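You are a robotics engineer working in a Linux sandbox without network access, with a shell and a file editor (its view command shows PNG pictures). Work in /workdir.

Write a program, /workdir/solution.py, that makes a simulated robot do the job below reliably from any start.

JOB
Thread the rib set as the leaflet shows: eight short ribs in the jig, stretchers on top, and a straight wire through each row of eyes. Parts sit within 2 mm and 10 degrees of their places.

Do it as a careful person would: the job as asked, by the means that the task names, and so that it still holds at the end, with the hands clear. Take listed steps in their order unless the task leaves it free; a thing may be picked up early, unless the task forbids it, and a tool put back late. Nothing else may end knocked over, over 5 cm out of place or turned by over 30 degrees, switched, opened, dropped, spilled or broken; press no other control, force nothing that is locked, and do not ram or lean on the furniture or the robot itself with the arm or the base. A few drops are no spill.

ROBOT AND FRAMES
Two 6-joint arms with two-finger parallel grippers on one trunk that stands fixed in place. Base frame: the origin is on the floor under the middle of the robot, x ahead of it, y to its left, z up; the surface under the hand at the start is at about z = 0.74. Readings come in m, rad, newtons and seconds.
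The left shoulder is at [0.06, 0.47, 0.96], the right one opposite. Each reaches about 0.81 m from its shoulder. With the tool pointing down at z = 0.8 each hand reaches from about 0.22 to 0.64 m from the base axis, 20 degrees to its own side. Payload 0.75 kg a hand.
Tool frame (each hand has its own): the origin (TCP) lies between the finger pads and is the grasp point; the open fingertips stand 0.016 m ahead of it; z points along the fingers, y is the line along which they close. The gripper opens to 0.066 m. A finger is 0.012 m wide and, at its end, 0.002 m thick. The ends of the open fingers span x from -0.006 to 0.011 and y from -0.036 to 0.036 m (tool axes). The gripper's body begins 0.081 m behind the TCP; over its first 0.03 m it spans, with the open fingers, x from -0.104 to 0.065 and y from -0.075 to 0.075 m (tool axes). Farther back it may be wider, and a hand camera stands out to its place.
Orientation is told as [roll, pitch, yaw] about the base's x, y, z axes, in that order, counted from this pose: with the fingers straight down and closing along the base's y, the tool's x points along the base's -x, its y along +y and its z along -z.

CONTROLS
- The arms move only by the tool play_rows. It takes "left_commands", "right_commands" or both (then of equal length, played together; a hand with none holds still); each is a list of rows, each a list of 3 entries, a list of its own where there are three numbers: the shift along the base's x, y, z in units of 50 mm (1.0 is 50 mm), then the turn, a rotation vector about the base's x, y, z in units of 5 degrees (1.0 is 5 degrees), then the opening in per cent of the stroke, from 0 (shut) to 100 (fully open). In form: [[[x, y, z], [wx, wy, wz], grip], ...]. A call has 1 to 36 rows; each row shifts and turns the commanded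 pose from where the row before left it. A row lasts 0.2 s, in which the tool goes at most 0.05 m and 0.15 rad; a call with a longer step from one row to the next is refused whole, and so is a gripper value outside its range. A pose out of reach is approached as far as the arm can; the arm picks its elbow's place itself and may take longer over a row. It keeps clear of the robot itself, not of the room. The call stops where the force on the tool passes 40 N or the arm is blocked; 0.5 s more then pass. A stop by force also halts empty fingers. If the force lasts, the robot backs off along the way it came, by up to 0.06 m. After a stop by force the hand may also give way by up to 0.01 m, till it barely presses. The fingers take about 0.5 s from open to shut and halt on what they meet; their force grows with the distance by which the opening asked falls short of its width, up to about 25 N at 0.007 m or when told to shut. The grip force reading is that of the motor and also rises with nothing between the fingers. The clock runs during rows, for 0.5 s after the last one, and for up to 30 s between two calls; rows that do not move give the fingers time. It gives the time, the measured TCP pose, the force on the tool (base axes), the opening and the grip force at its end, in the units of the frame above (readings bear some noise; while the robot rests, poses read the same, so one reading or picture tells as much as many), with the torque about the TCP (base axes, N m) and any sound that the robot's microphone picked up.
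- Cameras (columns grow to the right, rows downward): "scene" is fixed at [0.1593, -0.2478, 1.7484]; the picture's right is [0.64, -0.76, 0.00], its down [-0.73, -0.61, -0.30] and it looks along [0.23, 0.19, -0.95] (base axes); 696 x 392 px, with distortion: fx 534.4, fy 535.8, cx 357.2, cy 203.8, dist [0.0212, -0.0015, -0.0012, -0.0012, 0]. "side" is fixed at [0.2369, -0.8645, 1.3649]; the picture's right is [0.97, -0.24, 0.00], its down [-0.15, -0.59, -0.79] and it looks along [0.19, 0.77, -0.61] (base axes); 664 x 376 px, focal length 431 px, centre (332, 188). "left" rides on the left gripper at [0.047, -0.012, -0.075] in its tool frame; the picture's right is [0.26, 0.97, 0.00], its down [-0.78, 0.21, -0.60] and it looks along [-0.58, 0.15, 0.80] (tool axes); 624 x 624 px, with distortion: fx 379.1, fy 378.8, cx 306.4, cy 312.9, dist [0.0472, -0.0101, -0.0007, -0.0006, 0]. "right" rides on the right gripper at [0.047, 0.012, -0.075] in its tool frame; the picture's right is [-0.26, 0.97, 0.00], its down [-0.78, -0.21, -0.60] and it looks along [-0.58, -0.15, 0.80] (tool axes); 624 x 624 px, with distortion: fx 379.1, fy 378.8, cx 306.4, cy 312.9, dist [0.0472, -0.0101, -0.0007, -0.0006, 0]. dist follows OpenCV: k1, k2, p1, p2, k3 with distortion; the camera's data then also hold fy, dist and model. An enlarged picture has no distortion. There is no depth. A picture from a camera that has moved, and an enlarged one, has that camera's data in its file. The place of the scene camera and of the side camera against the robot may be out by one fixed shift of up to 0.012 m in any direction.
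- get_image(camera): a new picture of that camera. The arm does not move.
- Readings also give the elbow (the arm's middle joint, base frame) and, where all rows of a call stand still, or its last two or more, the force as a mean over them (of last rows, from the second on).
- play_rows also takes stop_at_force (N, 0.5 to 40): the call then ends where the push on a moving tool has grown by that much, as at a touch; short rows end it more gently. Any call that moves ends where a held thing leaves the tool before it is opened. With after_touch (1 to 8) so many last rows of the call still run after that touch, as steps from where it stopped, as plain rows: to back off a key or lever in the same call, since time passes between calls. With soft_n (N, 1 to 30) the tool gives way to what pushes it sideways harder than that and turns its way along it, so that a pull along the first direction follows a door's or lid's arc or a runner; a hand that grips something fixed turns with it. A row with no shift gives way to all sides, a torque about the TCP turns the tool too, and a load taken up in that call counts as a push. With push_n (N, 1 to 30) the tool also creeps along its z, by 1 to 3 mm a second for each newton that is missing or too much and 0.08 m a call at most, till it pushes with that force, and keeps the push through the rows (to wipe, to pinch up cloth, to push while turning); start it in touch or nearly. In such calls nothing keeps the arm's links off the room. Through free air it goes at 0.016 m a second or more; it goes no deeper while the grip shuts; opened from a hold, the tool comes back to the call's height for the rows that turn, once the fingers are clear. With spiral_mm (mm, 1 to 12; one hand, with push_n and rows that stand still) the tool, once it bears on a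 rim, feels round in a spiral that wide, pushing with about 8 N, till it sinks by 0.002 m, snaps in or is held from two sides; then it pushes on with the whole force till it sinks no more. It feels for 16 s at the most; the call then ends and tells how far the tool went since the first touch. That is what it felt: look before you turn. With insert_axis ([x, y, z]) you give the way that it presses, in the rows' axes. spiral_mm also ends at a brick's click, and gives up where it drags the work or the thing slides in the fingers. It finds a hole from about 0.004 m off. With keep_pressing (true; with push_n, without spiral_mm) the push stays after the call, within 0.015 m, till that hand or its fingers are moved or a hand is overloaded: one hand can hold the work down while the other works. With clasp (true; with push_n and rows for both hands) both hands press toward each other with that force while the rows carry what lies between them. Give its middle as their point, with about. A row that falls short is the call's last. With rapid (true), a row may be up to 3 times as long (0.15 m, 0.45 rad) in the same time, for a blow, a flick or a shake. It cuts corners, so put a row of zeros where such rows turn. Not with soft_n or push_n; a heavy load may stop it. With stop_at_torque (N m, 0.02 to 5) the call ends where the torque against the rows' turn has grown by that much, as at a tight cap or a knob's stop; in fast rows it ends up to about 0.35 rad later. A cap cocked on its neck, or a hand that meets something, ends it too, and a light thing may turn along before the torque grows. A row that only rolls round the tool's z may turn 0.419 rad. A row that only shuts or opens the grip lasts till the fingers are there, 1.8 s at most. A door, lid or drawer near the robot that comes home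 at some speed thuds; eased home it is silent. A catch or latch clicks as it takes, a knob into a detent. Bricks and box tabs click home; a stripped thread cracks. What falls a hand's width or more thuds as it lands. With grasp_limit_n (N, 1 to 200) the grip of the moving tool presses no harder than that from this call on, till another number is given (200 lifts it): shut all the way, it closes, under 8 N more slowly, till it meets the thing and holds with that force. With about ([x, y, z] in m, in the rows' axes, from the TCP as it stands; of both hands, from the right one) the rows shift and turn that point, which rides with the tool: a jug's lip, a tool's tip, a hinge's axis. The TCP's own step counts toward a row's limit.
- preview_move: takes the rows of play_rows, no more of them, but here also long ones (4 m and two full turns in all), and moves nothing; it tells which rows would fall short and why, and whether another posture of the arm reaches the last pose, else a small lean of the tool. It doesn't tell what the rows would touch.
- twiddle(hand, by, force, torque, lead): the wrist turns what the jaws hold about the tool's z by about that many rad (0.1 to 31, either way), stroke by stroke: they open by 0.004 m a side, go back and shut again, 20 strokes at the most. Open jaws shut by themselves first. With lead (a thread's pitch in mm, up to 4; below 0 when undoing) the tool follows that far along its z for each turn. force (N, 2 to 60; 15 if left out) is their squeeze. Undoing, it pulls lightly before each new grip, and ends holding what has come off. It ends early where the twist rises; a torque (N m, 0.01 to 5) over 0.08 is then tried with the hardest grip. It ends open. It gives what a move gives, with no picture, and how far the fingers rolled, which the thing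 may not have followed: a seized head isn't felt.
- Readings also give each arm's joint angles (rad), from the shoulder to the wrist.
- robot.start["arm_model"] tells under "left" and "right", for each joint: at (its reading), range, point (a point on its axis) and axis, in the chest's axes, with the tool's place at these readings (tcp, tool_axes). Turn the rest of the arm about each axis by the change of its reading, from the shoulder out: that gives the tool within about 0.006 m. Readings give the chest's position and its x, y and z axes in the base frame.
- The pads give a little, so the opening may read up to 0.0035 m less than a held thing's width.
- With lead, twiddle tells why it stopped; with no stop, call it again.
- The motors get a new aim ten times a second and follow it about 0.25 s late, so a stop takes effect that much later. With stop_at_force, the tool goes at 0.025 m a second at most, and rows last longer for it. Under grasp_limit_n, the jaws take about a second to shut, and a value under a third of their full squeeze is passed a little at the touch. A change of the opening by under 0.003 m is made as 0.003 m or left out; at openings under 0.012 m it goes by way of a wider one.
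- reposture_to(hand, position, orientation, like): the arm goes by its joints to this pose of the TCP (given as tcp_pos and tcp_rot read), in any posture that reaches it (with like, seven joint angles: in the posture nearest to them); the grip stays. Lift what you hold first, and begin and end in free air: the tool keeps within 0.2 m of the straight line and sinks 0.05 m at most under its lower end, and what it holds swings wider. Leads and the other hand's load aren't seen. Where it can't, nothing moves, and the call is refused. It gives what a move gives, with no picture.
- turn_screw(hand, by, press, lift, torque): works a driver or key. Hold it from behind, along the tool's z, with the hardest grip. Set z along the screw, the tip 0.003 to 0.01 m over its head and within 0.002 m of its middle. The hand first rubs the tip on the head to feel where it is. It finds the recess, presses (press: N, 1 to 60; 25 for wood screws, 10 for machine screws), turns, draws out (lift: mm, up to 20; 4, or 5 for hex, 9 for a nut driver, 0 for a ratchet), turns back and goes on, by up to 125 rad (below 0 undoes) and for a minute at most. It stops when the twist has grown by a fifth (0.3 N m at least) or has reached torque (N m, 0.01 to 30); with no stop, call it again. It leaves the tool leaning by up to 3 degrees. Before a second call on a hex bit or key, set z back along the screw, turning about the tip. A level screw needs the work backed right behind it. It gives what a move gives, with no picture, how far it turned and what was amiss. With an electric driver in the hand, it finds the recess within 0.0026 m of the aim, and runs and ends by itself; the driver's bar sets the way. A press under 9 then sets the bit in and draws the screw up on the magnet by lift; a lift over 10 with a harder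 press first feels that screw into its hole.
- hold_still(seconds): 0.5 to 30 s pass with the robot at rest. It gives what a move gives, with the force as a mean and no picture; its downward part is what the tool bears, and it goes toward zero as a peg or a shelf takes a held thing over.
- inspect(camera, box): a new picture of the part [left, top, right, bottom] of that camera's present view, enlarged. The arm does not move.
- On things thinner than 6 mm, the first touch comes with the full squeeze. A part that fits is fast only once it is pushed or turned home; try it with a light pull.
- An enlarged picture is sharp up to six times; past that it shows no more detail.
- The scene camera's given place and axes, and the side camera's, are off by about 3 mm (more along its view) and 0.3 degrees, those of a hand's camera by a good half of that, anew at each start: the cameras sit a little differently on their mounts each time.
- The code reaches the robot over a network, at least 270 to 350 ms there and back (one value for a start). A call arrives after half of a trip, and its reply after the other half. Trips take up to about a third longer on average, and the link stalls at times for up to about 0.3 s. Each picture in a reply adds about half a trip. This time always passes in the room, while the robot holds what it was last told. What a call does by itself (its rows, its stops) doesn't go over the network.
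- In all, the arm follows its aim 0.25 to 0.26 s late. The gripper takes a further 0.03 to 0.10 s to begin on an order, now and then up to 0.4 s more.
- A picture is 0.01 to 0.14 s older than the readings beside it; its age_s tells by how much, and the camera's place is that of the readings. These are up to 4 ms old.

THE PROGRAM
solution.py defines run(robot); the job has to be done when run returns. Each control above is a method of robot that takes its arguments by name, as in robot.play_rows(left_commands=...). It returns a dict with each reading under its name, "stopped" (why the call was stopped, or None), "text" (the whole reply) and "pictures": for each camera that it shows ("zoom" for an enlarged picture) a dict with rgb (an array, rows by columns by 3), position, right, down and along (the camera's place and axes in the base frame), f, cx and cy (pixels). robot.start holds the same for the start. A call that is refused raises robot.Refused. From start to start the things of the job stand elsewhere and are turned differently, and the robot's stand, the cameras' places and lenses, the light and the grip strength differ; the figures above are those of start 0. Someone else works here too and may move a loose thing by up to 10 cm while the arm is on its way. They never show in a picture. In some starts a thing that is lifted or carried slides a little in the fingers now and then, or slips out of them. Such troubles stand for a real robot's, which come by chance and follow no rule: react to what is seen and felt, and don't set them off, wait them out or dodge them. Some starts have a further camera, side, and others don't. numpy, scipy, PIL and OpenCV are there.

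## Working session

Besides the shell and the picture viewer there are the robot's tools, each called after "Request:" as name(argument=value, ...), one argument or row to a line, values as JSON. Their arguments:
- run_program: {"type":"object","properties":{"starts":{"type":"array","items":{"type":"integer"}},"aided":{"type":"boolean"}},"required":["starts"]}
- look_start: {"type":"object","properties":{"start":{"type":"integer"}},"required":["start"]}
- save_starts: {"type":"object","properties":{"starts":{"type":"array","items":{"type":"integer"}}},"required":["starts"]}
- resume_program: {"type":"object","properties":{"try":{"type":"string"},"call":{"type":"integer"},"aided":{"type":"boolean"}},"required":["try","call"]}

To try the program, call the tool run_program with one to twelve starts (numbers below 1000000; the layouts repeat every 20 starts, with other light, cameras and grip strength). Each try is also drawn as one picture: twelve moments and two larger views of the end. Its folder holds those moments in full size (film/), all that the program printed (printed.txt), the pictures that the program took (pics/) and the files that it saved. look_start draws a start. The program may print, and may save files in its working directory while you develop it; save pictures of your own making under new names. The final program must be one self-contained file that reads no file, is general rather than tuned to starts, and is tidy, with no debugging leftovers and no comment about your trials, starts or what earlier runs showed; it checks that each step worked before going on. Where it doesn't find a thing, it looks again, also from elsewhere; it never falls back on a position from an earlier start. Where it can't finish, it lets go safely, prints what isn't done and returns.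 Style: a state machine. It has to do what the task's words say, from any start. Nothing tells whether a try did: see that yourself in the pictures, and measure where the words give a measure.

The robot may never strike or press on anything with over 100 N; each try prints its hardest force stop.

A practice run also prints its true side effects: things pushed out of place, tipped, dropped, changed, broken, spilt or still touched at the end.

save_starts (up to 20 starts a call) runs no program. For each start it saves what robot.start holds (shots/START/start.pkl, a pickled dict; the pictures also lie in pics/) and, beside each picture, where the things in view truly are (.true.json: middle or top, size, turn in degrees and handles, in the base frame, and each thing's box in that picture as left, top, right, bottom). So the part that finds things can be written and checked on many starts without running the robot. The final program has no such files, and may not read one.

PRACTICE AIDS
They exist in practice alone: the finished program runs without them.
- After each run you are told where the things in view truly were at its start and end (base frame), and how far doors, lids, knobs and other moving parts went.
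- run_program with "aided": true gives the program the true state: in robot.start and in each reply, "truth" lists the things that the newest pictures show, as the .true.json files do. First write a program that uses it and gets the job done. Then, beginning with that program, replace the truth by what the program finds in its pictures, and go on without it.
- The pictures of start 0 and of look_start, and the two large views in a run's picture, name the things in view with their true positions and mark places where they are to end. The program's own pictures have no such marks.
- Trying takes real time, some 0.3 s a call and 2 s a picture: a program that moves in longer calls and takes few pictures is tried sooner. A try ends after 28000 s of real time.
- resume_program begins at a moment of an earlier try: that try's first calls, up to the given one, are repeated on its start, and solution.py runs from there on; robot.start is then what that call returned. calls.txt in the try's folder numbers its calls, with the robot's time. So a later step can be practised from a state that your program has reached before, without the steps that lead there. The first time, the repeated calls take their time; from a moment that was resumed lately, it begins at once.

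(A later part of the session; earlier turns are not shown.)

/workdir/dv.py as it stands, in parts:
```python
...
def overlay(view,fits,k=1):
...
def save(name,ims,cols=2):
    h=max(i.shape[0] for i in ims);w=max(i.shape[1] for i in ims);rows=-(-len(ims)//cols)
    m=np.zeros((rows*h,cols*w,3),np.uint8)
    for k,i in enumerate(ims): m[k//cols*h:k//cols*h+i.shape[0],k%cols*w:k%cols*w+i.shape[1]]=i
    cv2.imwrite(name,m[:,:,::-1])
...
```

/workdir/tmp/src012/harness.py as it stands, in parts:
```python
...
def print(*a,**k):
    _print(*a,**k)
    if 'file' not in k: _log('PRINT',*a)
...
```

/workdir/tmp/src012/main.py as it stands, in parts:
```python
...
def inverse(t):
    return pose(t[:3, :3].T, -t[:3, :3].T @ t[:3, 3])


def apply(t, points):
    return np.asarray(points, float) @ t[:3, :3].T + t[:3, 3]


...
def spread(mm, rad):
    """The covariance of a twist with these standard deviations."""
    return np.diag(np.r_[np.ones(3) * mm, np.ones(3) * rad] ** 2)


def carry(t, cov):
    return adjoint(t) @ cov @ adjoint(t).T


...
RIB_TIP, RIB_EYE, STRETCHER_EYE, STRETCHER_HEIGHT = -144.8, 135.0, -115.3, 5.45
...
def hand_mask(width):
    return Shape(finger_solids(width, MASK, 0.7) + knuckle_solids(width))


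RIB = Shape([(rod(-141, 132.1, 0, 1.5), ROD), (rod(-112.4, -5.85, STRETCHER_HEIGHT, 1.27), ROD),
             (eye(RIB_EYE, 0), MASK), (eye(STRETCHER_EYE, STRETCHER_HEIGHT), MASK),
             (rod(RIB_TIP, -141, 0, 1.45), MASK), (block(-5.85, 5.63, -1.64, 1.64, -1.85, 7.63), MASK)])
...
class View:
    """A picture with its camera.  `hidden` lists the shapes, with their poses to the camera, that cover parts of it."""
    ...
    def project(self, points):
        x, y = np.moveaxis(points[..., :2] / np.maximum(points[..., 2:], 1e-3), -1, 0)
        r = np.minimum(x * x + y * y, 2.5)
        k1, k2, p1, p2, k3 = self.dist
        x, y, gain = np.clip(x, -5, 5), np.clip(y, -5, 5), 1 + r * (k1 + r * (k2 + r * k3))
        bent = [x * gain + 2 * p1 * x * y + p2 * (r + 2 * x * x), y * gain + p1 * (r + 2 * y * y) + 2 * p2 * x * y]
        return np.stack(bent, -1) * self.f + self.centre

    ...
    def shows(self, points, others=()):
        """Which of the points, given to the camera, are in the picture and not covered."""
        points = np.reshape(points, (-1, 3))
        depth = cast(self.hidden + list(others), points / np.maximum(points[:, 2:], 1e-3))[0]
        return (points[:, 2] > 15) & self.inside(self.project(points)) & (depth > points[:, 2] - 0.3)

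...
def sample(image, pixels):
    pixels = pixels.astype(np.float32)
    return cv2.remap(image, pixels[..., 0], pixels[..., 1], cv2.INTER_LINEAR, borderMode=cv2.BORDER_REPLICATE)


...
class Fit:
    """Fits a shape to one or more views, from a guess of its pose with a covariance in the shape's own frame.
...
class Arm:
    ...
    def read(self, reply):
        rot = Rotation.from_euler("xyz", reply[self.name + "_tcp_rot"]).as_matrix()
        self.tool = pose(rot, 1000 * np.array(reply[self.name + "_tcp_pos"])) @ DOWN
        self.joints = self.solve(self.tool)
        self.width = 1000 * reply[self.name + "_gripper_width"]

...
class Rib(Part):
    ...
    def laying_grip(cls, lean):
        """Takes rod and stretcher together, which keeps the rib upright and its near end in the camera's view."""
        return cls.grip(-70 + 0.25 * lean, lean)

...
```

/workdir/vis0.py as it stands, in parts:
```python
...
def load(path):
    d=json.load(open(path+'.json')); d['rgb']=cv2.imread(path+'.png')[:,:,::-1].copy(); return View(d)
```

```bash
cd /workdir; cat src/p6_job.py
```

```text
# ---------------------------------------------------------------------------------------------------------- the job

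class Job(Bench):
    """The state machine.  Each state is a method that does one step, checks it and returns the next state."""

    MOST_SETBACKS = 10

    def __init__(self, robot):
        super().__init__(robot)
        self.ribs, self.filled, self.threaded, self.setbacks = [], [False] * 8, [False] * 2, 0
        self.part = self.slot = self.route = self.row = self.roll = self.inserted = None

    def run(self):
        state = self.calibrate
        while state:
            try:
                state = state()
            except (Trouble, self.robot.Refused) as trouble:
                print(f"Setback: {trouble}.")
                self.setbacks += 1
                state = self.recover if self.setbacks <= self.MOST_SETBACKS else self.finish

    def calibrate(self):
        """Finds how the hand cameras sit, and roughly where the things stand."""
        pictures = self.robot.start["pictures"]
        views = [View(picture) for name, picture in pictures.items() if name not in ("left", "right")]
        for arm in self.arms:
            picture = pictures[arm.name]
            if arm.calibrate(arm.view(picture)):
                views.append(arm.view(picture))
        colours = ColourMap(views)
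        for thing in (self.jig, self.rack, self.wire_rack):
            thing.place_by(colours)
        return self.survey

    def survey(self):
        """Looks where the ribs lie."""
        for arm, yaw in itertools.product(self.arms, (0, 50, -50)):
            if not arm.calibrated:
                self.park(arm.mate)
                arm.travel(shift(400, 250 * arm.side, 950) @ turn("z", yaw) @ DOWN, STROKE)
                arm.calibrate(arm.view())
        if not all(arm.calibrated for arm in self.arms):
            raise Trouble("a hand camera does not show the fingers")
        in_jig = self.ribs_in(self.jig, map(jig_seat, range(8)), self.arms)
        self.filled = [rib is not None and rib.seated(slot) for slot, rib in enumerate(in_jig)]
        if all(self.filled):
            return self.check_wire if self.inserted else self.choose
        if self.inserted or any(self.threaded):
            raise Trouble("a rib has risen from its slot")
        in_rack = self.ribs_in(self.rack, [shift(0, y, RACK_SEAT) for y in RACK_SLOTS], [self.left])
        self.ribs = [rib for rib, done in zip(in_jig + in_rack, self.filled + [False] * 8) if rib and not done]
        if len(self.ribs) < self.filled.count(False):
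            raise Trouble("a rib is missing")
        return self.choose

    def recover(self):
        """Takes empty hands clear, looks afresh, and goes on from where the job stands."""
        for arm in self.free_arms():
            if arm.tool[2, 3] < TABLE + 140:
                arm.grip(max(arm.opening, 14))
                arm.move(arm.tool @ shift(z=-40), pace=14)
        if self.right.load and self.inserted:
            return self.withdraw_wire
        for arm in self.arms:
            if arm.load:
                arm.load.mishaps += 1
                if arm.load.mishaps < 3:
                    self.overview(self.jig, [arm.mate])
                    return self.carry_on()
                self.put_back(arm)
        return self.survey

    def finish(self):
        """Leaves both hands empty and clear, and tells what is not done."""
        for arm in sorted(self.arms, key=lambda arm: arm.load is not None):
            with contextlib.suppress(Trouble, self.robot.Refused):
                if arm.load:
                    self.put_back(arm)
                self.park(arm)
        for slot in np.flatnonzero(np.logical_not(self.filled)):
            print(f"Not done: the rib for slot {slot + 1} from the left.")
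        for row in np.flatnonzero(np.logical_not(self.threaded)):
            print(f"Not done: the wire through the {('top', 'stretcher')[row]} eyes.")

    def carry_on(self):
        """The state that takes a held part onward."""
        if isinstance(self.part, Wire):
            return self.feed_wire
        return self.pass_rib if len(self.route) > 1 else self.lay_rib

    # -------------------------------------------------------------------------------------------------------- ribs

    def routes(self, rib, slot):
        """The ways to bring a rib to a slot, each as its cost and the arms with their grips in turn."""
        for arm, lean in itertools.product(self.arms, range(-20, 36, 5)):
            grip = Rib.laying_grip(lean)
            least = min(self.ease(arm, self.jig, jig_seat(slot) @ grip), self.ease_of_taking(arm, rib, grip))
            if least > 0.1:
                yield abs(lean - 5) / 400 - least, [(arm, grip)]
        for taker in self.arms:
            giver, grip = taker.mate, Rib.laying_grip(25)
            laying = self.ease(taker, self.jig, jig_seat(slot) @ grip)
            for x, lean in itertools.product((70, 50), (0, -15, 10)):
                first = Rib.grip(x, lean)
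                least = min(self.ease_of_taking(giver, rib, first), laying)
                if least > 0.1:
                    yield 1 - least + (70 - x + lean) / 400, [(giver, first), (taker, grip)]

    def choose(self):
        """Shares the ribs out among the empty slots and takes up the leftmost; a rib that is in the way goes first."""
        slots = [slot for slot in range(8) if not self.filled[slot]]
        if not slots:
            return self.finish if all(self.threaded) else self.take_wire
        astray = [rib for rib in self.ribs if rib.thing is self.jig]
        ribs, slots = (astray, slots[:1]) if astray else (self.ribs, slots)
        best = [[min(self.routes(rib, slot), key=lambda route: route[0], default=(100, None)) for rib in ribs]
                for slot in slots]
        chosen = linear_sum_assignment([[cost for cost, _ in row] for row in best])[1][0]
        self.slot, self.part, self.route = slots[0], ribs[chosen], best[0][chosen][1]
        if self.route is None:
            raise Trouble("no arm can bring a rib to the next slot")
        return self.take_rib

    def take_rib(self):
        (arm, grip), (layer, laying) = self.route[0], self.route[-1]
        self.make_sure(layer, self.jig, jig_seat(self.slot) @ laying)
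        self.take(arm, self.part, grip)
        self.ribs.remove(self.part)
        arm.move(shift(z=14) @ arm.tool, pace=8)
        return self.carry_on()

    def pass_rib(self):
        """Hands the rib over above the table, for a slot or a turn that one arm alone can't reach."""
        (giver, _), (taker, grip) = self.route
        meeting = shift(380, 0, TABLE + 95) @ turn("z", 90 * giver.side)
        self.park(taker)
        giver.travel(self.atlas.goal(self.jig, giver, inverse(self.jig.rest) @ meeting @ inverse(self.part.in_tool)))
        rib = Rib(self.jig, self.atlas.hand(self.jig, giver) @ self.part.in_tool)
        sights, above = [], grip @ shift(z=-50)
        aside = max((turn("x", roll) @ above for roll in (-28, 28)),
                    key=lambda relative: self.ease(taker, self.jig, rib.place @ relative))
        for relative in (aside, above):
            view = self.look_from(taker, self.jig, rib.place @ relative)
            view.hidden.append((RIB_MASK, self.expected(self.jig, view) @ rib.place))
            self.atlas.sight(self.jig, view)
            view.hidden.pop()
            sights.append((view, self.expected(self.jig, view)))
        self.aim_at(rib, sights, spread(2, (0.04, 0.003, 0.008)) + carry(shift(70), spread(0, (0, 0.03, 0))))
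        rib.fit_along(sights[:1])
        self.close_on(taker, rib, grip)
        self.part, self.route, rib.place, giver.load = rib, self.route[1:], jig_seat(self.slot), None
        giver.grip(20)
        giver.move(giver.tool @ shift(z=-40))
        return self.lay_rib

    def lay_rib(self):
        """Lowers the rib into its slot, and lets go once the picture shows it down."""
        arm, rib, seat = self.route[0][0], self.part, jig_seat(self.slot)
        self.visit(arm, self.jig, shift(z=28) @ seat @ inverse(rib.in_tool))
        self.locate(self.jig, self.inspect_load(arm))
        for _ in range(3):
            self.lower(arm, self.jig, seat @ inverse(rib.in_tool))
            self.locate(self.jig, self.inspect_load(arm))
            if arm.miss(self.holding(arm, seat))[0] < 5:
                break
        arm.let_go()
        return self.check_rib

    def check_rib(self):
        rib, = self.ribs_in(self.jig, [jig_seat(self.slot)], [self.route[0][0]])
        self.filled[self.slot] = rib is not None and rib.seated(self.slot)
        if not self.filled[self.slot]:
            raise Trouble("the rib is not seated")
        return self.choose

    # ------------------------------------------------------------------------------------------------------- wires

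    def plan_wire(self, wires, hold):
        """Picks the wire, the grip on it and the roll for feeding that the right arm finds easiest."""
        arm, options = self.right, []
        for lean, roll in itertools.product(range(-25, 11, 5), range(-35, 36, 5)):
            ends = [feeding(self.row, hold, roll, depth, 3, dip) @ Wire.grip(hold, lean)
                    for depth, dip in ((0, 0), (12, 16), (100 + hold, 29))]
            ease = self.ease(arm, self.jig, *ends)
            for wire, first in itertools.product(wires, (0, -15, 15)):
                grip = Wire.grip(hold, lean, first)
                least = min(ease, self.ease_of_taking(arm, wire, grip))
                options.append((least - (abs(lean + 15) + abs(first) + abs(roll)) / 500, wire, grip, roll - first))
        _, self.part, grip, self.roll = max(options, key=lambda option: option[0])
        return grip

    def take_wire(self):
        self.row, arm, wires = self.threaded.index(False), self.right, []
        self.make_sure(arm, self.jig, wire_seat(self.row) @ Wire.grip(WIRE_END, 0))
        sights = self.overviews(self.wire_rack, [arm])
        for wire in filter(None, (Wire.find(self.wire_rack, shift(0, y, WIRE_SEAT), sights) for y in WIRE_SLOTS)):
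            wires += [wire, Wire(self.wire_rack, wire.place @ turn("z", 180))]
        if not wires:
            raise Trouble("a wire is missing")
        grip = self.plan_wire(wires, Wire.HOLD)
        self.take(arm, self.part, grip)
        arm.move(shift(z=14) @ arm.tool, pace=8)
        return self.feed_wire

    def feeding(self, depth, rise=3.0, dip=0.0, aside=0.0):
        hold = (inverse(self.part.in_tool) @ self.part.pads())[0, 3]
        return feeding(self.row, hold, self.roll, depth, rise, dip, aside)

    def feed_wire(self):
        """Works the tip down into the groove and slides it along the floor till the wire's middle is over the comb."""
        arm, wire, last = self.right, self.part, WIRE_END + Wire.HOLD - 11
        self.visit(arm, self.jig, self.feeding(last - 5, 24, -24) @ inverse(wire.in_tool))
        self.locate(self.jig, self.inspect_load(arm))
        over = self.feeding(6, 11, -9)
        arm.move(self.holding(arm, self.feeding(6, 24, -24)), self.holding(arm, over), pace=20)
        self.inspect_load(arm)
        arm.settle(self.holding(arm, over))
        self.inserted = wire
        for depth, dip, aside in Wire.ENTRY + [(depth, 2.5, 0) for depth in np.linspace(30, last, 5)]:
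            pressed, lying = self.feeding(depth, 3, dip, aside), self.feeding(depth, 3, 0, aside)
            goal, wire.in_tool = self.holding(arm, pressed), wire.in_tool @ inverse(pressed) @ lying
            arm.move(goal, pace=4)
            if arm.miss(goal)[0] > 5:
                raise Trouble("the wire catches")
        return self.release_wire

    def release_wire(self):
        self.jig.disturb(0.5)
        self.part = Wire(self.jig, self.feeding(WIRE_END + Wire.HOLD - 11, 0))
        self.right.let_go()
        return self.check_wire

    def withdraw_wire(self):
        """Pulls the held wire out of the comb and lays it back, for a fresh grip."""
        arm = self.right
        arm.move(self.holding(arm, self.feeding(-10)), pace=6)
        self.inserted = None
        self.put_back(arm)
        return self.survey

    def overhang(self):
        """How far the wire lies to the right of its place."""
        return (inverse(wire_seat(self.row)) @ self.part.place)[0, 3]

    def watch_wire(self, arm):
        """Fits the wire's end on an arm's side of the comb in two views, and tells whether it lies in the groove."""
        wire, sights = self.part, []
        (x, top), end = COMBS[self.row], WIRE_END + max(-arm.side * self.overhang(), 0)
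        targets = [(x, arm.side * y, top - 5) for y in np.linspace(30, end + 20, 8)]
        for tilts in ((-28,), (12, 4, -4)):
            spots = [(x + np.sign(x) * 150 * np.tan(np.radians(tilt)), arm.side * (end / 2 + back), top + 150)
                     for tilt in tilts for back in (25, 70)]
            view = self.look_from(arm, self.jig, self.vantage([arm], self.jig, spots, targets)[1])
            sights.append((view, self.locate(self.jig, view)))
        doubt = carry(shift(-arm.side * COMB_END - self.overhang()), spread((1, 1, 2), (0.01, 0.03, 0.01)))
        fit = Fit(None, sights, wire.place, doubt, [(COMB_MASK, np.eye(4))], Ridges)
        wire.place = fit.pose
        if fit.count < 10 or fit.share < 0.45 or not wire.fit_along(sights):
            raise Trouble("the wire is not where it was")
        stations = -arm.side * np.array([COMB_END + arm.side * self.overhang(), WIRE_END])
        return np.abs(apply(inverse(wire_seat(self.row)) @ wire.place, np.outer(stations, (1, 0, 0)))[:, 1:]).max() < 2.1

    def check_wire(self):
        """Looks at the wire's outer end, and at both ends once it is near its place."""
        overhangs = []
        for arm in self.arms if self.overhang() < 5 else [self.right]:
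            self.park(arm.mate)
            if not self.watch_wire(arm):
                raise Trouble("the wire has left its groove")
            overhangs.append(self.overhang())
        self.part.place = wire_seat(self.row) @ shift(np.mean(overhangs))
        if abs(self.overhang()) > 1.2:
            return self.push_wire
        self.threaded[self.row], self.inserted = True, None
        return self.choose

    def push_wire(self):
        """Pushes the wire to its place with the back of a finger, while the other hand watches it come out."""
        wire, seat = self.part, wire_seat(self.row)
        arm = self.right if self.overhang() > 0 else self.left
        way, out = -arm.side, abs(self.overhang())
        wire.mishaps += 1
        if wire.mishaps > 6:
            raise Trouble("the wire will not stay in the middle")
        line_up = seat @ turn("z", 90 - 90 * way)
        pusher = max((Wire.pusher(lean, side) for lean in (0, -10, 10, -20, 20, -30, 30) for side in (1, -1)),
                     key=lambda pusher: self.ease(arm, self.jig, line_up @ pusher, line_up @ shift(out + 12) @ pusher))

        def behind(mm, rise):
            return self.atlas.goal(self.jig, arm, line_up @ shift(mm, 0, rise) @ pusher)

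        self.visit(arm, self.jig, line_up @ shift(out + 12, 0, 20) @ pusher, 0)
        arm.move(behind(out + 12, -1), behind(out + 4, -1), pace=8)
        stops = np.linspace(out, 4, int(out // 30) + 2)[1:] if out > 5 else [out]
        for at in stops:
            arm.move(behind(at, 1 - 2 * at / max(out, 5)), pace=6)
            wire.place = seat @ shift(way * at)
            if arm.miss(behind(at, 0))[0] > 6:
                raise Trouble("the wire catches")
        if not self.watch_wire(arm.mate):
            raise Trouble("the wire has left its groove")
        for _ in range(5):
            if way * self.overhang() < 0.8:
                break
            at -= way * self.overhang() - 0.2
            arm.move(behind(at, 1), pace=2)
            view = arm.mate.view()
            if not wire.fit_along([(view, self.locate(self.jig, view))]):
                raise Trouble("the wire's end is not to be seen")
        arm.move(behind(at + 10, 3), pace=8)
        return self.check_wire


def run(robot):
    Job(robot).run()
```

```bash
cd /workdir; cat src/harness.py; cat tmp/exp1.py; cat dv.py; cat tmp/hcollect.py; cat tmp/f.py
```

```text
# ===================================================================== DEVELOPMENT HARNESS (not in the final program)
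import pickle as _pk, time as _tm, sys as _sys, traceback as _tb
np.set_printoptions(precision=2, suppress=True, linewidth=200)
class _H:
    calls=[]; n=0; t=0; t0=0; f=None; overlays=True
def _log(*a):
    if _H.f is None: _H.f=open('log.txt','w')
    print('%4d %6.1f'%(_H.n,_H.t),*a,file=_H.f,flush=True)
def _tw(x): return '['+' '.join('%.2f'%v for v in x[:3])+' |'+' '.join('%.1f'%(v*1e3) for v in x[3:])+']'
class _Spy:
    def __init__(s,robot): s._r=robot; s.start=robot.start; s.Refused=robot.Refused
    def __getattr__(s,name):
        fn=getattr(s._r,name)
        def call(**k):
            _H.n+=1
            r=fn(**k); _H.t=r.get('time',_H.t)
            _H.calls.append((name,k,{a:(b if a!='pictures' else {c:{x:y for x,y in p.items() if x!='rgb'} for c,p in b.items()}) for a,b in r.items()}))
            _truth(r)
            if name=='play_rows':
                h='left' if 'left_commands' in k else 'right'; rows=k[h+'_commands']
                snd=[l for l in r['text'].split('\n') if any(w in l.lower() for w in('sound','heard','thud','click'))]
                _log('  rows',h[0],len(rows),'w %.1f'%(r[h+'_gripper_width']*1e3),'ff',r[h+'_finger_force'],'F',r[h+'_contact_force'],r['stopped'] or '',*snd)
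            return r
        return call
def _wrap(cls,name,after):
    orig=getattr(cls,name)
    def f(self,*a,**k):
        r=orig(self,*a,**k); after(self,r,*a,**k); return r
    f.__name__=name; setattr(cls,name,f)
def _tag(self,r,*a,**k): self.n=_H.n; self.fits=[]
_wrap(View,'__init__',_tag)
def _overlay(view):
    im=np.clip(255*(view.rgb/255.)**.7,0,255).astype(np.uint8)
    for j,f in enumerate(view.fits):
        n=0
        for part,frame in f.found:
            w=f.weights[n:n+len(part)];n+=len(part)
            if part.view is view:
                for (u,v),ww in zip(view.project(apply(frame@f.pose,part.points)),w): cv2.circle(im,(int(u*16),int(v*16)),14,((0,255,0) if f.shape and len(f.shape.solids)>8 else (0,200,255)) if ww>.3 else (255,0,0),-1,cv2.LINE_AA,4)
    cv2.imwrite('o%04d_%s.jpg'%(view.n,view.arm.name[0] if view.arm else 's'),im[:,:,::-1],[cv2.IMWRITE_JPEG_QUALITY,88])
def _fit(self,r,shape,sights,guess,cov,others=(),kind=None,seed=0):
    names={id(v):k for k,v in globals().items() if isinstance(v,Shape)}
    x=to_twist(inverse(guess)@self.pose)
    _log('  fit',names.get(id(shape),len(shape.solids) if shape else 'wire'),'n',self.count,'share %.2f weak %.2f'%(self.share,self.weakest),_tw(x),'sd',_tw(np.sqrt(np.diag(self.cov))) if self.count else '')
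    if self.count and _H.overlays:
        for v,_ in sights: v.fits.append(self); _overlay(v)
_wrap(Fit,'__init__',_fit)
_wrap(Arm,'move',lambda s,r,*g,**k:_log('  move',s.name[0],'at',np.round(s.tool[:3,3]),'miss',_tw(to_twist(inverse(g[-1])@s.tool)),'q',s.joints))
_wrap(Arm,'travel',lambda s,r,g,*a,**k:_log('  travel',s.name[0],'at',np.round(s.tool[:3,3]),'miss',_tw(to_twist(inverse(g)@s.tool)),'q',s.joints))
def _we(*a):
    r=_wire_end(*a); _log('  wire_end',a[2],r); return r
_wire_end=wire_end; wire_end=_we
_wrap(Atlas,'sight',lambda s,r,t,v,*a,**k:_log('  sight',t.name,'ok' if r is not None else 'FAILED'))
def _ft(*a):
    r=joint_gap(*a); _log('  gap',r)
    return r
Rib.offset=staticmethod(_ft)
_wrap(Rib,'bands',lambda p,r,s:_log('  bands',r.ravel()))
def _pts(p): return [(-115,0,0),(135,0,0)] if p.name=='rib' else [(-110,0,0),(110,0,0)]
def _load(s,r,arm):
    p=arm.load; h=s.atlas.hand(s.jig,arm)@p.in_tool
    _log('  load in jig', apply(h,_pts(p)).ravel(),'roll %.1f'%np.degrees(h[2,1]))
_wrap(Bench,'inspect_load',_load)
_wrap(Part,'fit',lambda p,r,*a,**k:_log('  part',p.name,apply(p.place,_pts(p)).ravel(),'roll %.1f'%np.degrees(p.place[2,1])))
_wrap(Rib,'seated',lambda p,r,k:_log('  SEATED',k,r,(apply(inverse(jig_seat(k))@p.place,[(-100,0,0),(120,0,0)])-[(-100,0,0),(120,0,0)]).ravel()))
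_wrap(Bench,'make_sure',lambda s,r,a,t,rel:_log('  doubt',a.name[0],t.name,'%.1f'%s.atlas.doubt(t,a,a.solve(t.rest@rel))))
_wrap(Thing,'place_by',lambda t,r,c:_log('  PLACE',t.name,r,None if t.rest is None else (t.rest[:2,3],heading(t.rest))))
_wrap(Job,'watch_wire',lambda s,r,arm:_log('  WATCH',arm.name[0],r,apply(inverse(wire_seat(s.row))@s.part.place,[(-110,0,0),(110,0,0)]).ravel()))
_wrap(Part,'fit_along',lambda w,r,*a:_log('  ALONG',r,apply(w.place,(0,0,0))))
_T={}
def _truth(r):
    for k,x in enumerate(r.get('truth') or []):
        c=np.array(x.get('centre',x.get('top',[0,0,0])))*1e3; L=_T.setdefault(x['name'],[])
        if not any(np.abs(c-o).max()<1.5 for o in L):
            L.append(c); _log('    TRUTH',x['name'],c,x.get('yaw'),np.round(np.array(x.get('size',[0]))*1e3))
def _state(name):
    orig=getattr(Job,name)
    def f(self):
        _log('STATE',name,'slot',self.slot,[(a.name[0],round(float(g[0,3])),round(float(np.degrees(np.arcsin(g[0,2]))))) for a,g in (self.route or [])],'real %.0f'%(_tm.time()-_H.t0)); return orig(self)
    f.__name__=name; setattr(Job,name,f)
import inspect as _in
for _n,_f in list(vars(Job).items()):
    if _in.isfunction(_f) and list(_in.signature(_f).parameters)==['self'] and _n not in('run','overhang','carry_on'): _state(_n)
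_print=print
def print(*a,**k):
    _print(*a,**k)
    if 'file' not in k: _log('PRINT',*a)
def _main(robot): Job(robot).run()
def run(robot):
    _H.t0=_tm.time(); _H.calls=[]; _H.n=0; _H.f=None; _T.clear(); _truth(robot.start)
    try: _main(_Spy(robot))
    except Exception:
        _log(_tb.format_exc()); _print(_tb.format_exc()[-900:])
    _pk.dump(({k:v for k,v in robot.start.items() if k!='pictures'},_H.calls),open('calls.pkl','wb'))
    _print('calls',_H.n,'time',_H.t,'real %.0f'%(_tm.time()-_H.t0))

class Exp(Job):
    MOST_SETBACKS=20
    VAR={'A':[(6,4,0),(8,3,2),(11,7,-2),(13,3,0)],'B':[(6,2,-2),(10,8,2),(13,3,0)],'C':[(9,5,0),(14,2,0)]}
    def __init__(s,r):
        super().__init__(r); s.cyc=[0,0]; s.err=0; s.rng=np.random.default_rng(int(abs(r.start['left_tcp_pos'][0])*1e4)); s.order=list(s.rng.permutation(list('ABC')))
        mv=s.right.move
        def move(*g,**k):
            mv(*g,**k)
            if s.inserted and s.right.load:
                W=[w for w in _H.calls[-1][2].get('truth') or [] if w['name']=='straight wire']
                if W:
                    w=min(W,key=lambda w:np.linalg.norm(np.array(w['centre'])*1e3-s.right.tool[:3,3]))
                    _log('  TIP %.1f top %.1f'%tuple(np.array(w['foot_top_z'])*1e3-740-(COMBS[s.row][1]-GROOVE_DEPTH)),w['yaw'])
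        s.right.move=move
    def feeding(s,depth,rise=3.0,dip=0.0,aside=0.0):
        return super().feeding(depth,rise,dip,aside+(s.err if 0<depth<31 else 0))
    def feed_wire(s):
        c=s.cyc[s.row]; s.cyc[s.row]+=1; v=s.order[c] if c<3 else 'A'
        s.err=float(s.rng.choice([-1.5,1.5])) if c<3 else 0; Wire.ENTRY=s.VAR[v]
        _log('EXP',v,s.err,'row',s.row,'roll',s.roll)
        r=super().feed_wire()
        return r if c>=3 else s.withdraw_wire
def _main(robot): Exp(robot).run()
import sys;sys.path.insert(0,'/workdir/src')
import main
from main import *
import pickle,json,time,glob,os
np.set_printoptions(precision=2,suppress=True,linewidth=190)
def loadpic(path):
    d=json.load(open(path+'.json')); d['rgb']=cv2.imread(path+'.png')[:,:,::-1].copy(); return d
def overlay(view,fits,k=1):
    im=cv2.resize(view.rgb,None,fx=k,fy=k,interpolation=cv2.INTER_CUBIC);im=np.clip(255*(im/255.)**.7,0,255).astype(np.uint8)
    for f in fits:
        if not f.count: continue
        n=0
        for part,frame in f.found:
            w=f.weights[n:n+len(part)];n+=len(part)
            if part.view is not view: continue
            for (u,v),ww in zip(view.project(apply(frame@f.pose,part.points)),w): cv2.circle(im,(int((u+.5)*k*16-8),int((v+.5)*k*16-8)),18,(0,255,0) if ww>.3 else (255,0,0),-1,cv2.LINE_AA,4)
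    return im
def save(name,ims,cols=2):
    h=max(i.shape[0] for i in ims);w=max(i.shape[1] for i in ims);rows=-(-len(ims)//cols)
    m=np.zeros((rows*h,cols*w,3),np.uint8)
    for k,i in enumerate(ims): m[k//cols*h:k//cols*h+i.shape[0],k%cols*w:k%cols*w+i.shape[1]]=i
    cv2.imwrite(name,m[:,:,::-1])
FITS=[]
_init=Fit.__init__
def init(self,*a,**k): _init(self,*a,**k);FITS.append(self)
Fit.__init__=init
import functools as _ft
@_ft.lru_cache(None)
def runcalls(run):
    d=f'/workdir/runs/{run}'; start,calls=pickle.load(open(d+'/calls.pkl','rb'))
    files=sorted(glob.glob(d+'/pics/*.png'),key=lambda f:int(os.path.basename(f).split('_')[0]))
    first={f[:-4].split('_')[-1]:f[:-4] for f in files if os.path.basename(f).startswith('000_')}
    files=[f[:-4] for f in files if not os.path.basename(f).startswith('000_')]
    pics={};k=0
    for n,(fn,_,rep) in enumerate(calls,1):
        if rep.get('pictures'): pics[n]=files[k] if k<len(files) else None; k+=1
    rob=type('R',(),dict(start=start))(); arms={h:Arm(rob,h) for h in('left','right')}
    for h,a in arms.items(): a.calibrate(a.view(loadpic(first[h])))
    return start,calls,pics,arms
def viewof(run,n):
    start,calls,pics,arms=runcalls(run); a=arms[calls[n-1][1]['camera']]
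    k=n-1
    while 'left_tcp_pos' not in calls[k][2]: k-=1
    a.read(calls[k][2]); return a.view(loadpic(pics[n]))
THINGS={'threading jig':Thing('jig',jig_shape(),'metal',(160,105),COMB_MASK),'long rib holder':Thing('r',rack_shape(),'wood',(150,102)),'wire holder':Thing('w',wire_rack_shape(),'wood',(115,37.5))}
def truepose(run,n,name):
    calls=runcalls(run)[1]
    for k in range(n-1,-1,-1):
        x=[x for x in calls[k][2].get('truth') or [] if x['name']==name]
        if x: return shift(x[0]['centre'][0]*1e3,x[0]['centre'][1]*1e3,TABLE)@turn('z',x[0]['yaw']+(0 if name=='wire holder' else 90))
def frameof(run,n,name,view=None):
    v=view or viewof(run,n); P=truepose(run,n,name); fr=inverse(v.place)@P
    near=inverse(P)@v.place
    fits=[]
    for seed in range(3):
        fits.append(Fit(THINGS[name].shape,[(v,fr)],np.eye(4),carry(near,spread(7,.04)),seed=seed))
        if fits[-1].share>.72: break
    f=max(fits,key=lambda f:f.share)
    return v,fr@f.pose,f
from dv import *
import re
out=[]
for d in sorted(glob.glob('runs/012_start*')+glob.glob('runs/011_start*')):
    run=os.path.basename(d); L=open(d+'/log.txt').read().split('\n'); st=''; first=False
    start,calls,pics,arms=runcalls(run)
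    for i,l in enumerate(L):
        if ' STATE ' in l:
            st=l.split()[3]; first=True; route=l
        if st=='lay_rib' and ' fit RIB' in l and first:
            first=False; n=int(l.split()[0]); slot=int(route.split()[5]); lean=int(re.findall(r', (-?\d+)\)\]',route)[0])
            try: v,fr,f=frameof(run,n,'threading jig')
            except Exception as e: print(run,n,e); continue
            if f.share<.5: continue
            P=truepose(run,n,'threading jig'); T=[c[2]['truth'] for c in calls[:n] if c[2].get('truth')][-1]
            R=[x for x in T if x['name']=='short black rib' and x['centre'][2]>.778]
            if len(R)!=1: continue
            c=apply(inverse(P),np.array(R[0]['centre'])*1e3); ft=np.array(R[0]['foot_top_z'])*1e3
            out.append(dict(run=run,n=n,slot=slot,lean=lean,rgb=v.rgb,at={k:getattr(v,k) for k in('f','centre','dist','place')},mount=v.arm.mount.copy(),width=v.arm.width,fr=fr,c=c,ft=ft,arm=v.arm.name[0],log=l))
pickle.dump(out,open('tmp/hviews.pkl','wb')); print(len(out))
import re,sys,glob,pickle
sys.path.insert(0,'/workdir')
from dv import *
for d in sorted(glob.glob('runs/%s_start*'%sys.argv[1])):
    cur=None; start,calls=pickle.load(open(d+'/calls.pkl','rb'))
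    for l in open(d+'/log.txt'):
        w=l.split()
        if ' EXP ' in l:
            if cur: print(cur)
            cur='%s %4s %s %4s r%s roll%3s:'%(d[-2:],w[0],w[3],w[4],w[6],w[8]); first=True; row=int(w[6])
        elif cur and ' TIP ' in l:
            if first:
                T=calls[int(w[0])-1][2]['truth']; jig=[x for x in T if x['name']=='threading jig'][0]
                J=shift(*(np.array(jig['centre'])*1e3))@turn('z',jig['yaw']+90)
                ws=[apply(inverse(J),np.array(x['centre'])*1e3) for x in T if x['name']=='straight wire']
                c=min(ws,key=lambda c:np.hypot(c[0]-COMBS[row][0],c[1]+200))
                cur+=' depth %3.0f lat %2.0f |'%(c[1]+110+96,c[0]-COMBS[row][0]); first=False
            cur+=' %.0f'%(float(w[3])+.01)
        elif cur and 'PRINT Setback' in l and len(cur)<100: cur+=' ['+' '.join(w[5:7])+']'
    if cur: print(cur)
```

```bash
cd /workdir; cat sim.py; cat replay.py; cat tmp/pic.py; ls runs | tail -30; df -h . | tail -1
```

```text
"""Kinematic dry run (no vision): checks plans and paths on all layouts."""
from dv import *
import main
def truth(n):
    out={}
    for cam in ('scene','left','right','side'):
        if not os.path.exists(f'shots/{n}/pics/000_{cam}.true.json'): continue
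        t=json.load(open(f'shots/{n}/pics/000_{cam}.true.json')); L=t if isinstance(t,list) else t.get('things',t)
        for x in L: out[x['name']]=x
    return out
VAN=Bench.vantage; WW=Job.watch_wire; ARC=Arm.arc; TIMED=Arm.timed
class Rob:
    class Refused(Exception): pass
    def __init__(s,start): s.start=start; s.rows=0
def setup(n,moves={}):
    start=pickle.load(open(f'shots/{n}/start.pkl','rb')); T=truth(n); rob=Rob(start); job=Job(rob); notes=[]
    for th,nm in zip((job.jig,job.rack,job.wire_rack),('threading jig','long rib holder','wire holder')):
        x=T.get(nm) or dict(centre=np.array(T['threading jig']['centre'])+[0,-.3,0],yaw=-90); d=moves.get(th.name,(0,0,0))
        th.rest=shift(x['centre'][0]*1e3+d[0],x['centre'][1]*1e3+d[1],TABLE)@turn('z',d[2]+x['yaw']+(90 if th is not job.wire_rack else 0)); th.wander=100
    job.ribs=[Rib(job.rack,shift(0,y,RACK_SEAT)@turn('z',180*(k in(2,5)))) for k,y in enumerate(RACK_SLOTS)]
    worst={'room':9,'low':999}
    def drive(s,rows,free):
        rob.rows+=len(rows); s.tool=s._end; s.joints=s.solve(s.tool)
    def tm(s,tools,pace):
        p=TIMED(s,tools,pace); s._end=tools[-1]; rm=s.room(*tools); worst['room']=min(worst['room'],rm); rm<-.03 and notes.append(('ROOM',np.round(min(map(s.solve,tools),key=lambda q:s.room(s.chain(q)[0])),2))); worst['dq']=max(worst.get('dq',0),np.abs(np.diff(p,axis=0)).max()); return p
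    def arc(s,g):
        r=ARC(s,g)
        if len(r)>30: notes.append('via')
        return r
    Arm.timed=tm; Arm.drive=drive; Arm.arc=arc
    def grip(s,o): s.opening=o; s.width=max(o,1.8)
    Arm.grip=grip; Arm.view=lambda s,p=None:type('V',(),dict(arm=s,joints=s.joints,place=s.tool@s.mount,hidden=[]))()
    def sight(s,t,v): s.add(t,v.arm,v.joints,t.rest,spread(.2,.002)); return inverse(v.place)@t.rest
    Atlas.sight=sight; Part.fit=lambda *a:1; Rib.find=Wire.find=classmethod(lambda c,t,s,v:c(t,s)); Part.fit_along=lambda *a:True; Bench.inspect_load=lambda s,a:a.view()
    Bench.guesses=lambda s,t:iter([1])
    def van(s,arms,thing,spots,targets):
        arm,rel=VAN(s,arms,thing,spots,targets); c=(rel@arm.mount)[:3,3]
        k=int(np.argmin([np.linalg.norm(c-p) for p in spots]))
        x='%s%s%d:%.2f/%.2f'%(arm.name[0],thing.name[0],k,s.ease(arm,thing,rel),arm.sees(rel,targets).mean())
        if x not in notes: notes.append(x)
        return arm,rel
    Bench.vantage=van
    def ww(s,arm):
        try: WW(s,arm)
        except AttributeError: pass
        if s.overhang()<5: s.part.place=wire_seat(s.row)
        return True
    Job.watch_wire=ww
    return job,rob,notes,worst
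def dry(n,moves={}):
    job,rob,notes,worst=setup(n,moves); nm='survey'
    try:
        job.overviews(job.jig,job.arms); job.overviews(job.rack,[job.left])
        state=job.choose
        while state:
            nm=state.__name__; state=state()
            if nm=='pass_rib': notes.append('H')
    except Trouble as e: notes.append((nm,str(e)))
    print(n,moves or '','rows',rob.rows,'room %.2f dq %.2f'%(worst['room'],worst['dq']),*notes,flush=True)
if __name__=='__main__':
    for n in map(int,sys.argv[1:]): dry(n)
"""Offline replay of a recorded try with that try's own solution.py; returns module and events."""
import sys,os,glob,pickle,json,importlib.util,cv2,numpy as np
def loadpic(path):
    d=json.load(open(path+'.json')); d['rgb']=cv2.imread(path+'.png')[:,:,::-1].copy(); return d
class End(BaseException): pass
class Fake:
    class Refused(Exception): pass
    def __init__(s,run):
        s.dir=f'/workdir/runs/{run}'; s.start,s.calls=pickle.load(open(s.dir+'/calls.pkl','rb')); s.n=0
        files=sorted(f[:-4] for f in glob.glob(s.dir+'/pics/*.png'))
        files.sort(key=lambda f:int(os.path.basename(f).split('_')[0]))
        s.start=dict(s.start,pictures={f.split('_')[-1]:loadpic(f) for f in files if os.path.basename(f).startswith('000_')})
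        s.files=[f for f in files if not os.path.basename(f).startswith('000_')]
        s.picof={}; k=0
        for n,(fn,_,rep) in enumerate(s.calls,1):
            if rep.get('pictures'): s.picof[n]=s.files[k] if k<len(s.files) else None; k+=1
    def __getattr__(s,name):
        def call(**k):
            if s.n>=len(s.calls): raise End()
            fn,kk,rep=s.calls[s.n]; s.n+=1
            if fn!=name: print('diverged at',s.n,fn,name); raise End()
            if rep.get('pictures'): rep=dict(rep,pictures={c:loadpic(s.picof[s.n]) for c in rep['pictures']})
            return rep
        return call
def module(path):
    spec=importlib.util.spec_from_file_location('m',path); m=importlib.util.module_from_spec(spec); spec.loader.exec_module(m); return m
import sys,pickle,glob,os,cv2,numpy as np
def picof(run):
    d=f'/workdir/runs/{run}'; start,calls=pickle.load(open(d+'/calls.pkl','rb'))
    files=sorted(glob.glob(d+'/pics/*.png'),key=lambda f:int(os.path.basename(f).split('_')[0]))
    files=[f for f in files if not os.path.basename(f).startswith('000_')]
    out={};k=0
    for n,(fn,_,rep) in enumerate(calls,1):
        if rep.get('pictures'): out[n]=files[k] if k<len(files) else None; k+=1
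    return out
if __name__=='__main__':
    ims=[]
    for a in sys.argv[1:]:
        p=a.split(':'); im=cv2.imread(picof(p[0])[int(p[1])])
        if len(p)>2:
            x,y,w=map(int,p[2].split(',')); im=im[y:y+w,x:x+w]
        im=np.clip(255*(im/255.)**.8,0,255).astype(np.uint8)
        im=cv2.resize(im,(800,800),interpolation=cv2.INTER_CUBIC); cv2.putText(im,a,(5,15),0,.5,(0,255,255)); ims.append(im)
    while len(ims)%2: ims.append(ims[0]*0)
    cv2.imwrite('/workdir/tmp/m.png',np.vstack([np.hstack(ims[i:i+2]) for i in range(0,len(ims),2)]))
010_start4
010_start5
010_start6
010_start7
010_start8
010_start9
011_start12
011_start13
011_start14
011_start15
011_start16
011_start17
011_start18
011_start19
011_start20
011_start21
011_start22
011_start23
012_start24
012_start25
012_start26
012_start27
012_start28
012_start29
012_start30
012_start31
012_start32
012_start33
012_start34
012_start35
/dev/vda        252G  4.6G   77G   6% /
```

```bash
cd /workdir; cat > tmp/h1.py <<'E'
from dv import *
H=pickle.load(open('tmp/hviews.pkl','rb'))
def mk(h):
    v=View.__new__(View); v.rgb=h['rgb']; v.height,v.width=v.rgb.shape[:2]
    for k,x in h['at'].items(): setattr(v,k,x)
    v.hidden=[(hand_mask(round(h['width']*2)/2),inverse(h['mount']))]
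    v.tone=np.log(cv2.GaussianBlur(v.rgb.astype(np.float32),(0,0),.7)+60); v.arm=v.joints=None
    return v
if __name__=='__main__':
    print(len(H)); 
    sel=[h for h in H if h['lean']>20][:2]+[h for h in H if h['lean']<20][::60][:2]
    for h in sel: print(h['run'],h['n'],h['lean'],h['arm'],h['c'],h['ft'],h['log'])
    save('tmp/m.png',[overlay(mk(h),[]) for h in sel])
    import collections; print(collections.Counter(h['lean'] for h in H))
E
python3 - < tmp/h1.py
```

```text
157
011_start13 151 35 l [ -7.  -75.   47.5] [781. 794.]  151  325.0   fit RIB n 61 share 0.75 weak 0.23 [0.01 0.91 1.52 |33.3 -9.8 2.6] sd [1.00 0.23 0.92 |14.3 8.0 2.1]
011_start14 54 30 l [-6.  34.  48.5] [782. 796.]   54  119.7   fit RIB n 63 share 0.77 weak 0.31 [0.01 0.86 1.34 |36.3 -9.8 2.6] sd [1.00 0.24 0.95 |12.9 8.1 2.1]
011_start13 15 5 l [-3.  75.  49.5] [783. 796.]   15   41.1   fit RIB n 59 share 0.87 weak 0.70 [0.00 0.18 -0.10 |24.2 1.6 -2.1] sd [1.00 0.21 1.13 |9.7 9.3 1.9]
012_start25 22 -10 l [-2.  78.  53.5] [788. 800.]   22   74.5   fit RIB n 55 share 0.70 weak 0.46 [0.16 0.12 1.00 |20.9 3.0 -0.1] sd [1.02 0.14 2.16 |11.3 19.8 1.0]
Counter({5: 33, 0: 25, 25: 24, -5: 19, 10: 12, 35: 10, 15: 8, 20: 7, -10: 6, -15: 6, -20: 5, 30: 2})
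```

View /workdir/tmp/m.png

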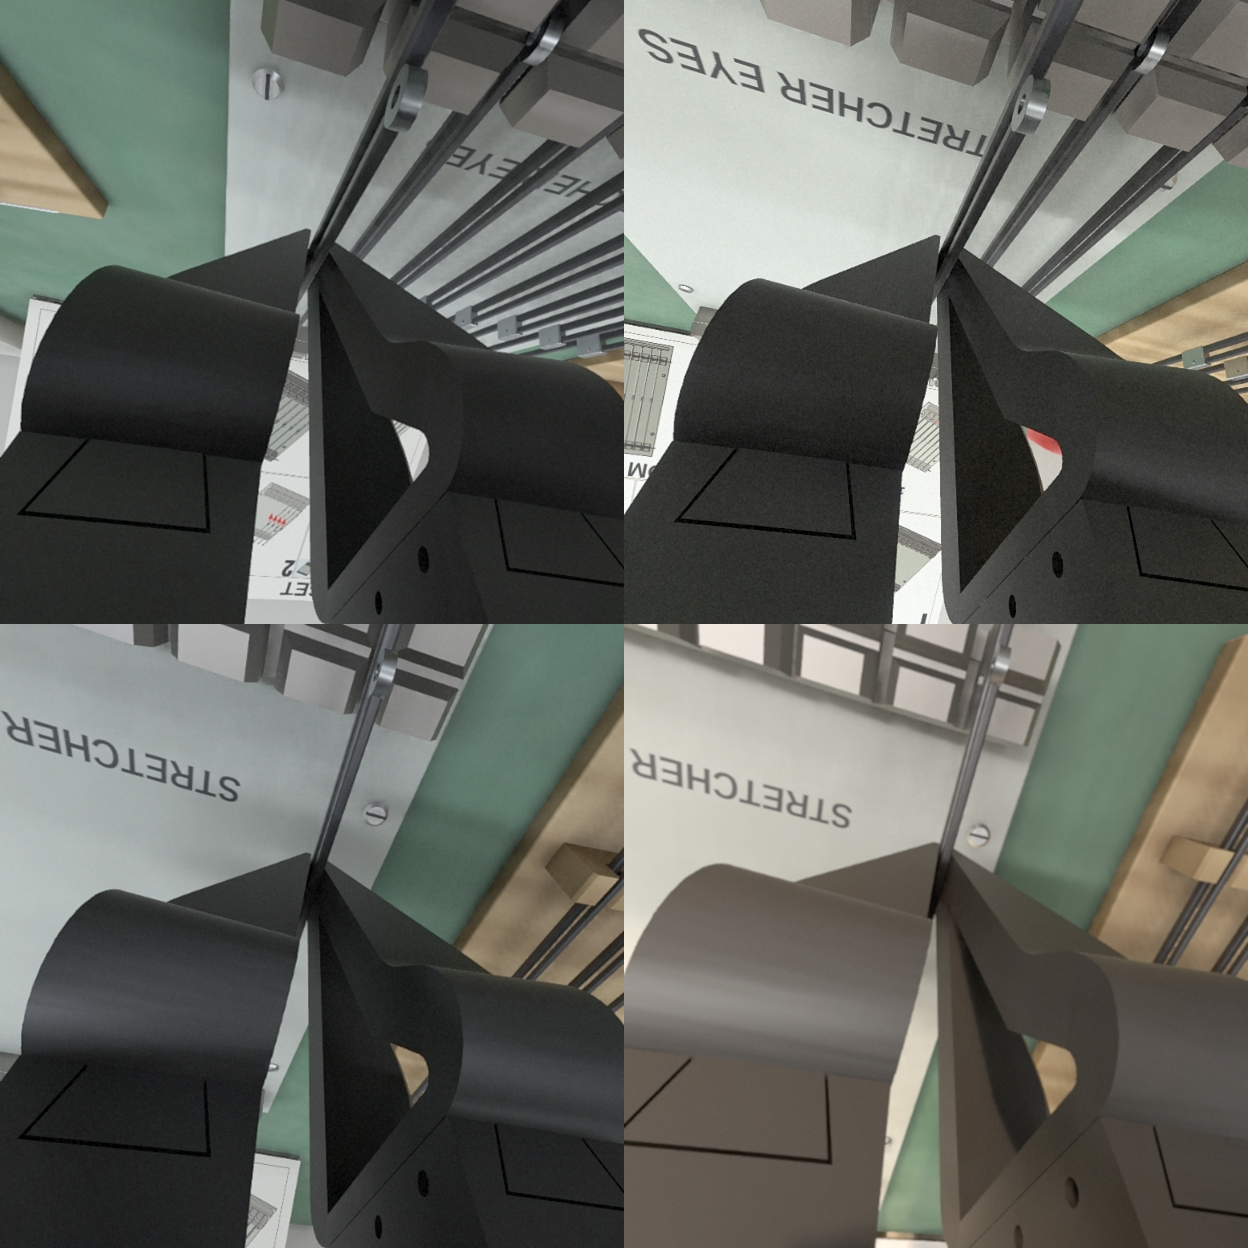

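```bash
cd /workdir; cat > tmp/h2.py <<'E'
from dv import *
exec(open('tmp/h1.py').read().split('if __name__')[0])
rows=[];out=[]
for h in H:
    v=mk(h); cam=inverse(h['mount']); rib=Rib(None,None); it=inverse(Rib.laying_grip(h['lean']))
    pads=inverse(it)@rib.pads()
    doubt=carry(pads,spread((0.01,0.15,2),(0.002,0.04,0.001)))+spread(0,(0.03,0,0))
    f=Fit(RIB,[(v,cam)],it,doubt)
    P=cam@f.pose; h['P']=P; h['it']=it
    inj=inverse(h['fr'])@P
    h['off']=h['c'][0]+3.3-inj[0,3]
    past=np.arange(-20,20,.25); r=[]
    for dz in (0,2.2):
        pts=apply(P,np.c_[STRETCHER_EYE+past+h['off'],0*past,0*past+STRETCHER_HEIGHT+dz])
        t=sample(v.rgb,v.project(pts)[None])[0].copy(); t[~v.shows(pts)]=(0,0,255); r.append(t)
    h['row']=np.vstack(r)
H.sort(key=lambda h:h['lean'])
pickle.dump(H,open('tmp/hviews2.pkl','wb'))
im=np.array([h['row'] for h in H]); im=cv2.resize(im,None,fx=4,fy=6,interpolation=cv2.INTER_NEAREST)
cv2.imwrite('tmp/m.png',im[:,:,::-1]); o=np.array([h['off'] for h in H]); print(o.mean(),o.std(),np.sort(o)[[0,1,2,3,-4,-3,-2,-1]])
E
python3 - < tmp/h2.py
```

```text
-0.9293695022078112 3.5373519732396796 [-20.88 -18.35 -14.84 -13.76   1.99   2.01   2.29  15.26]
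```

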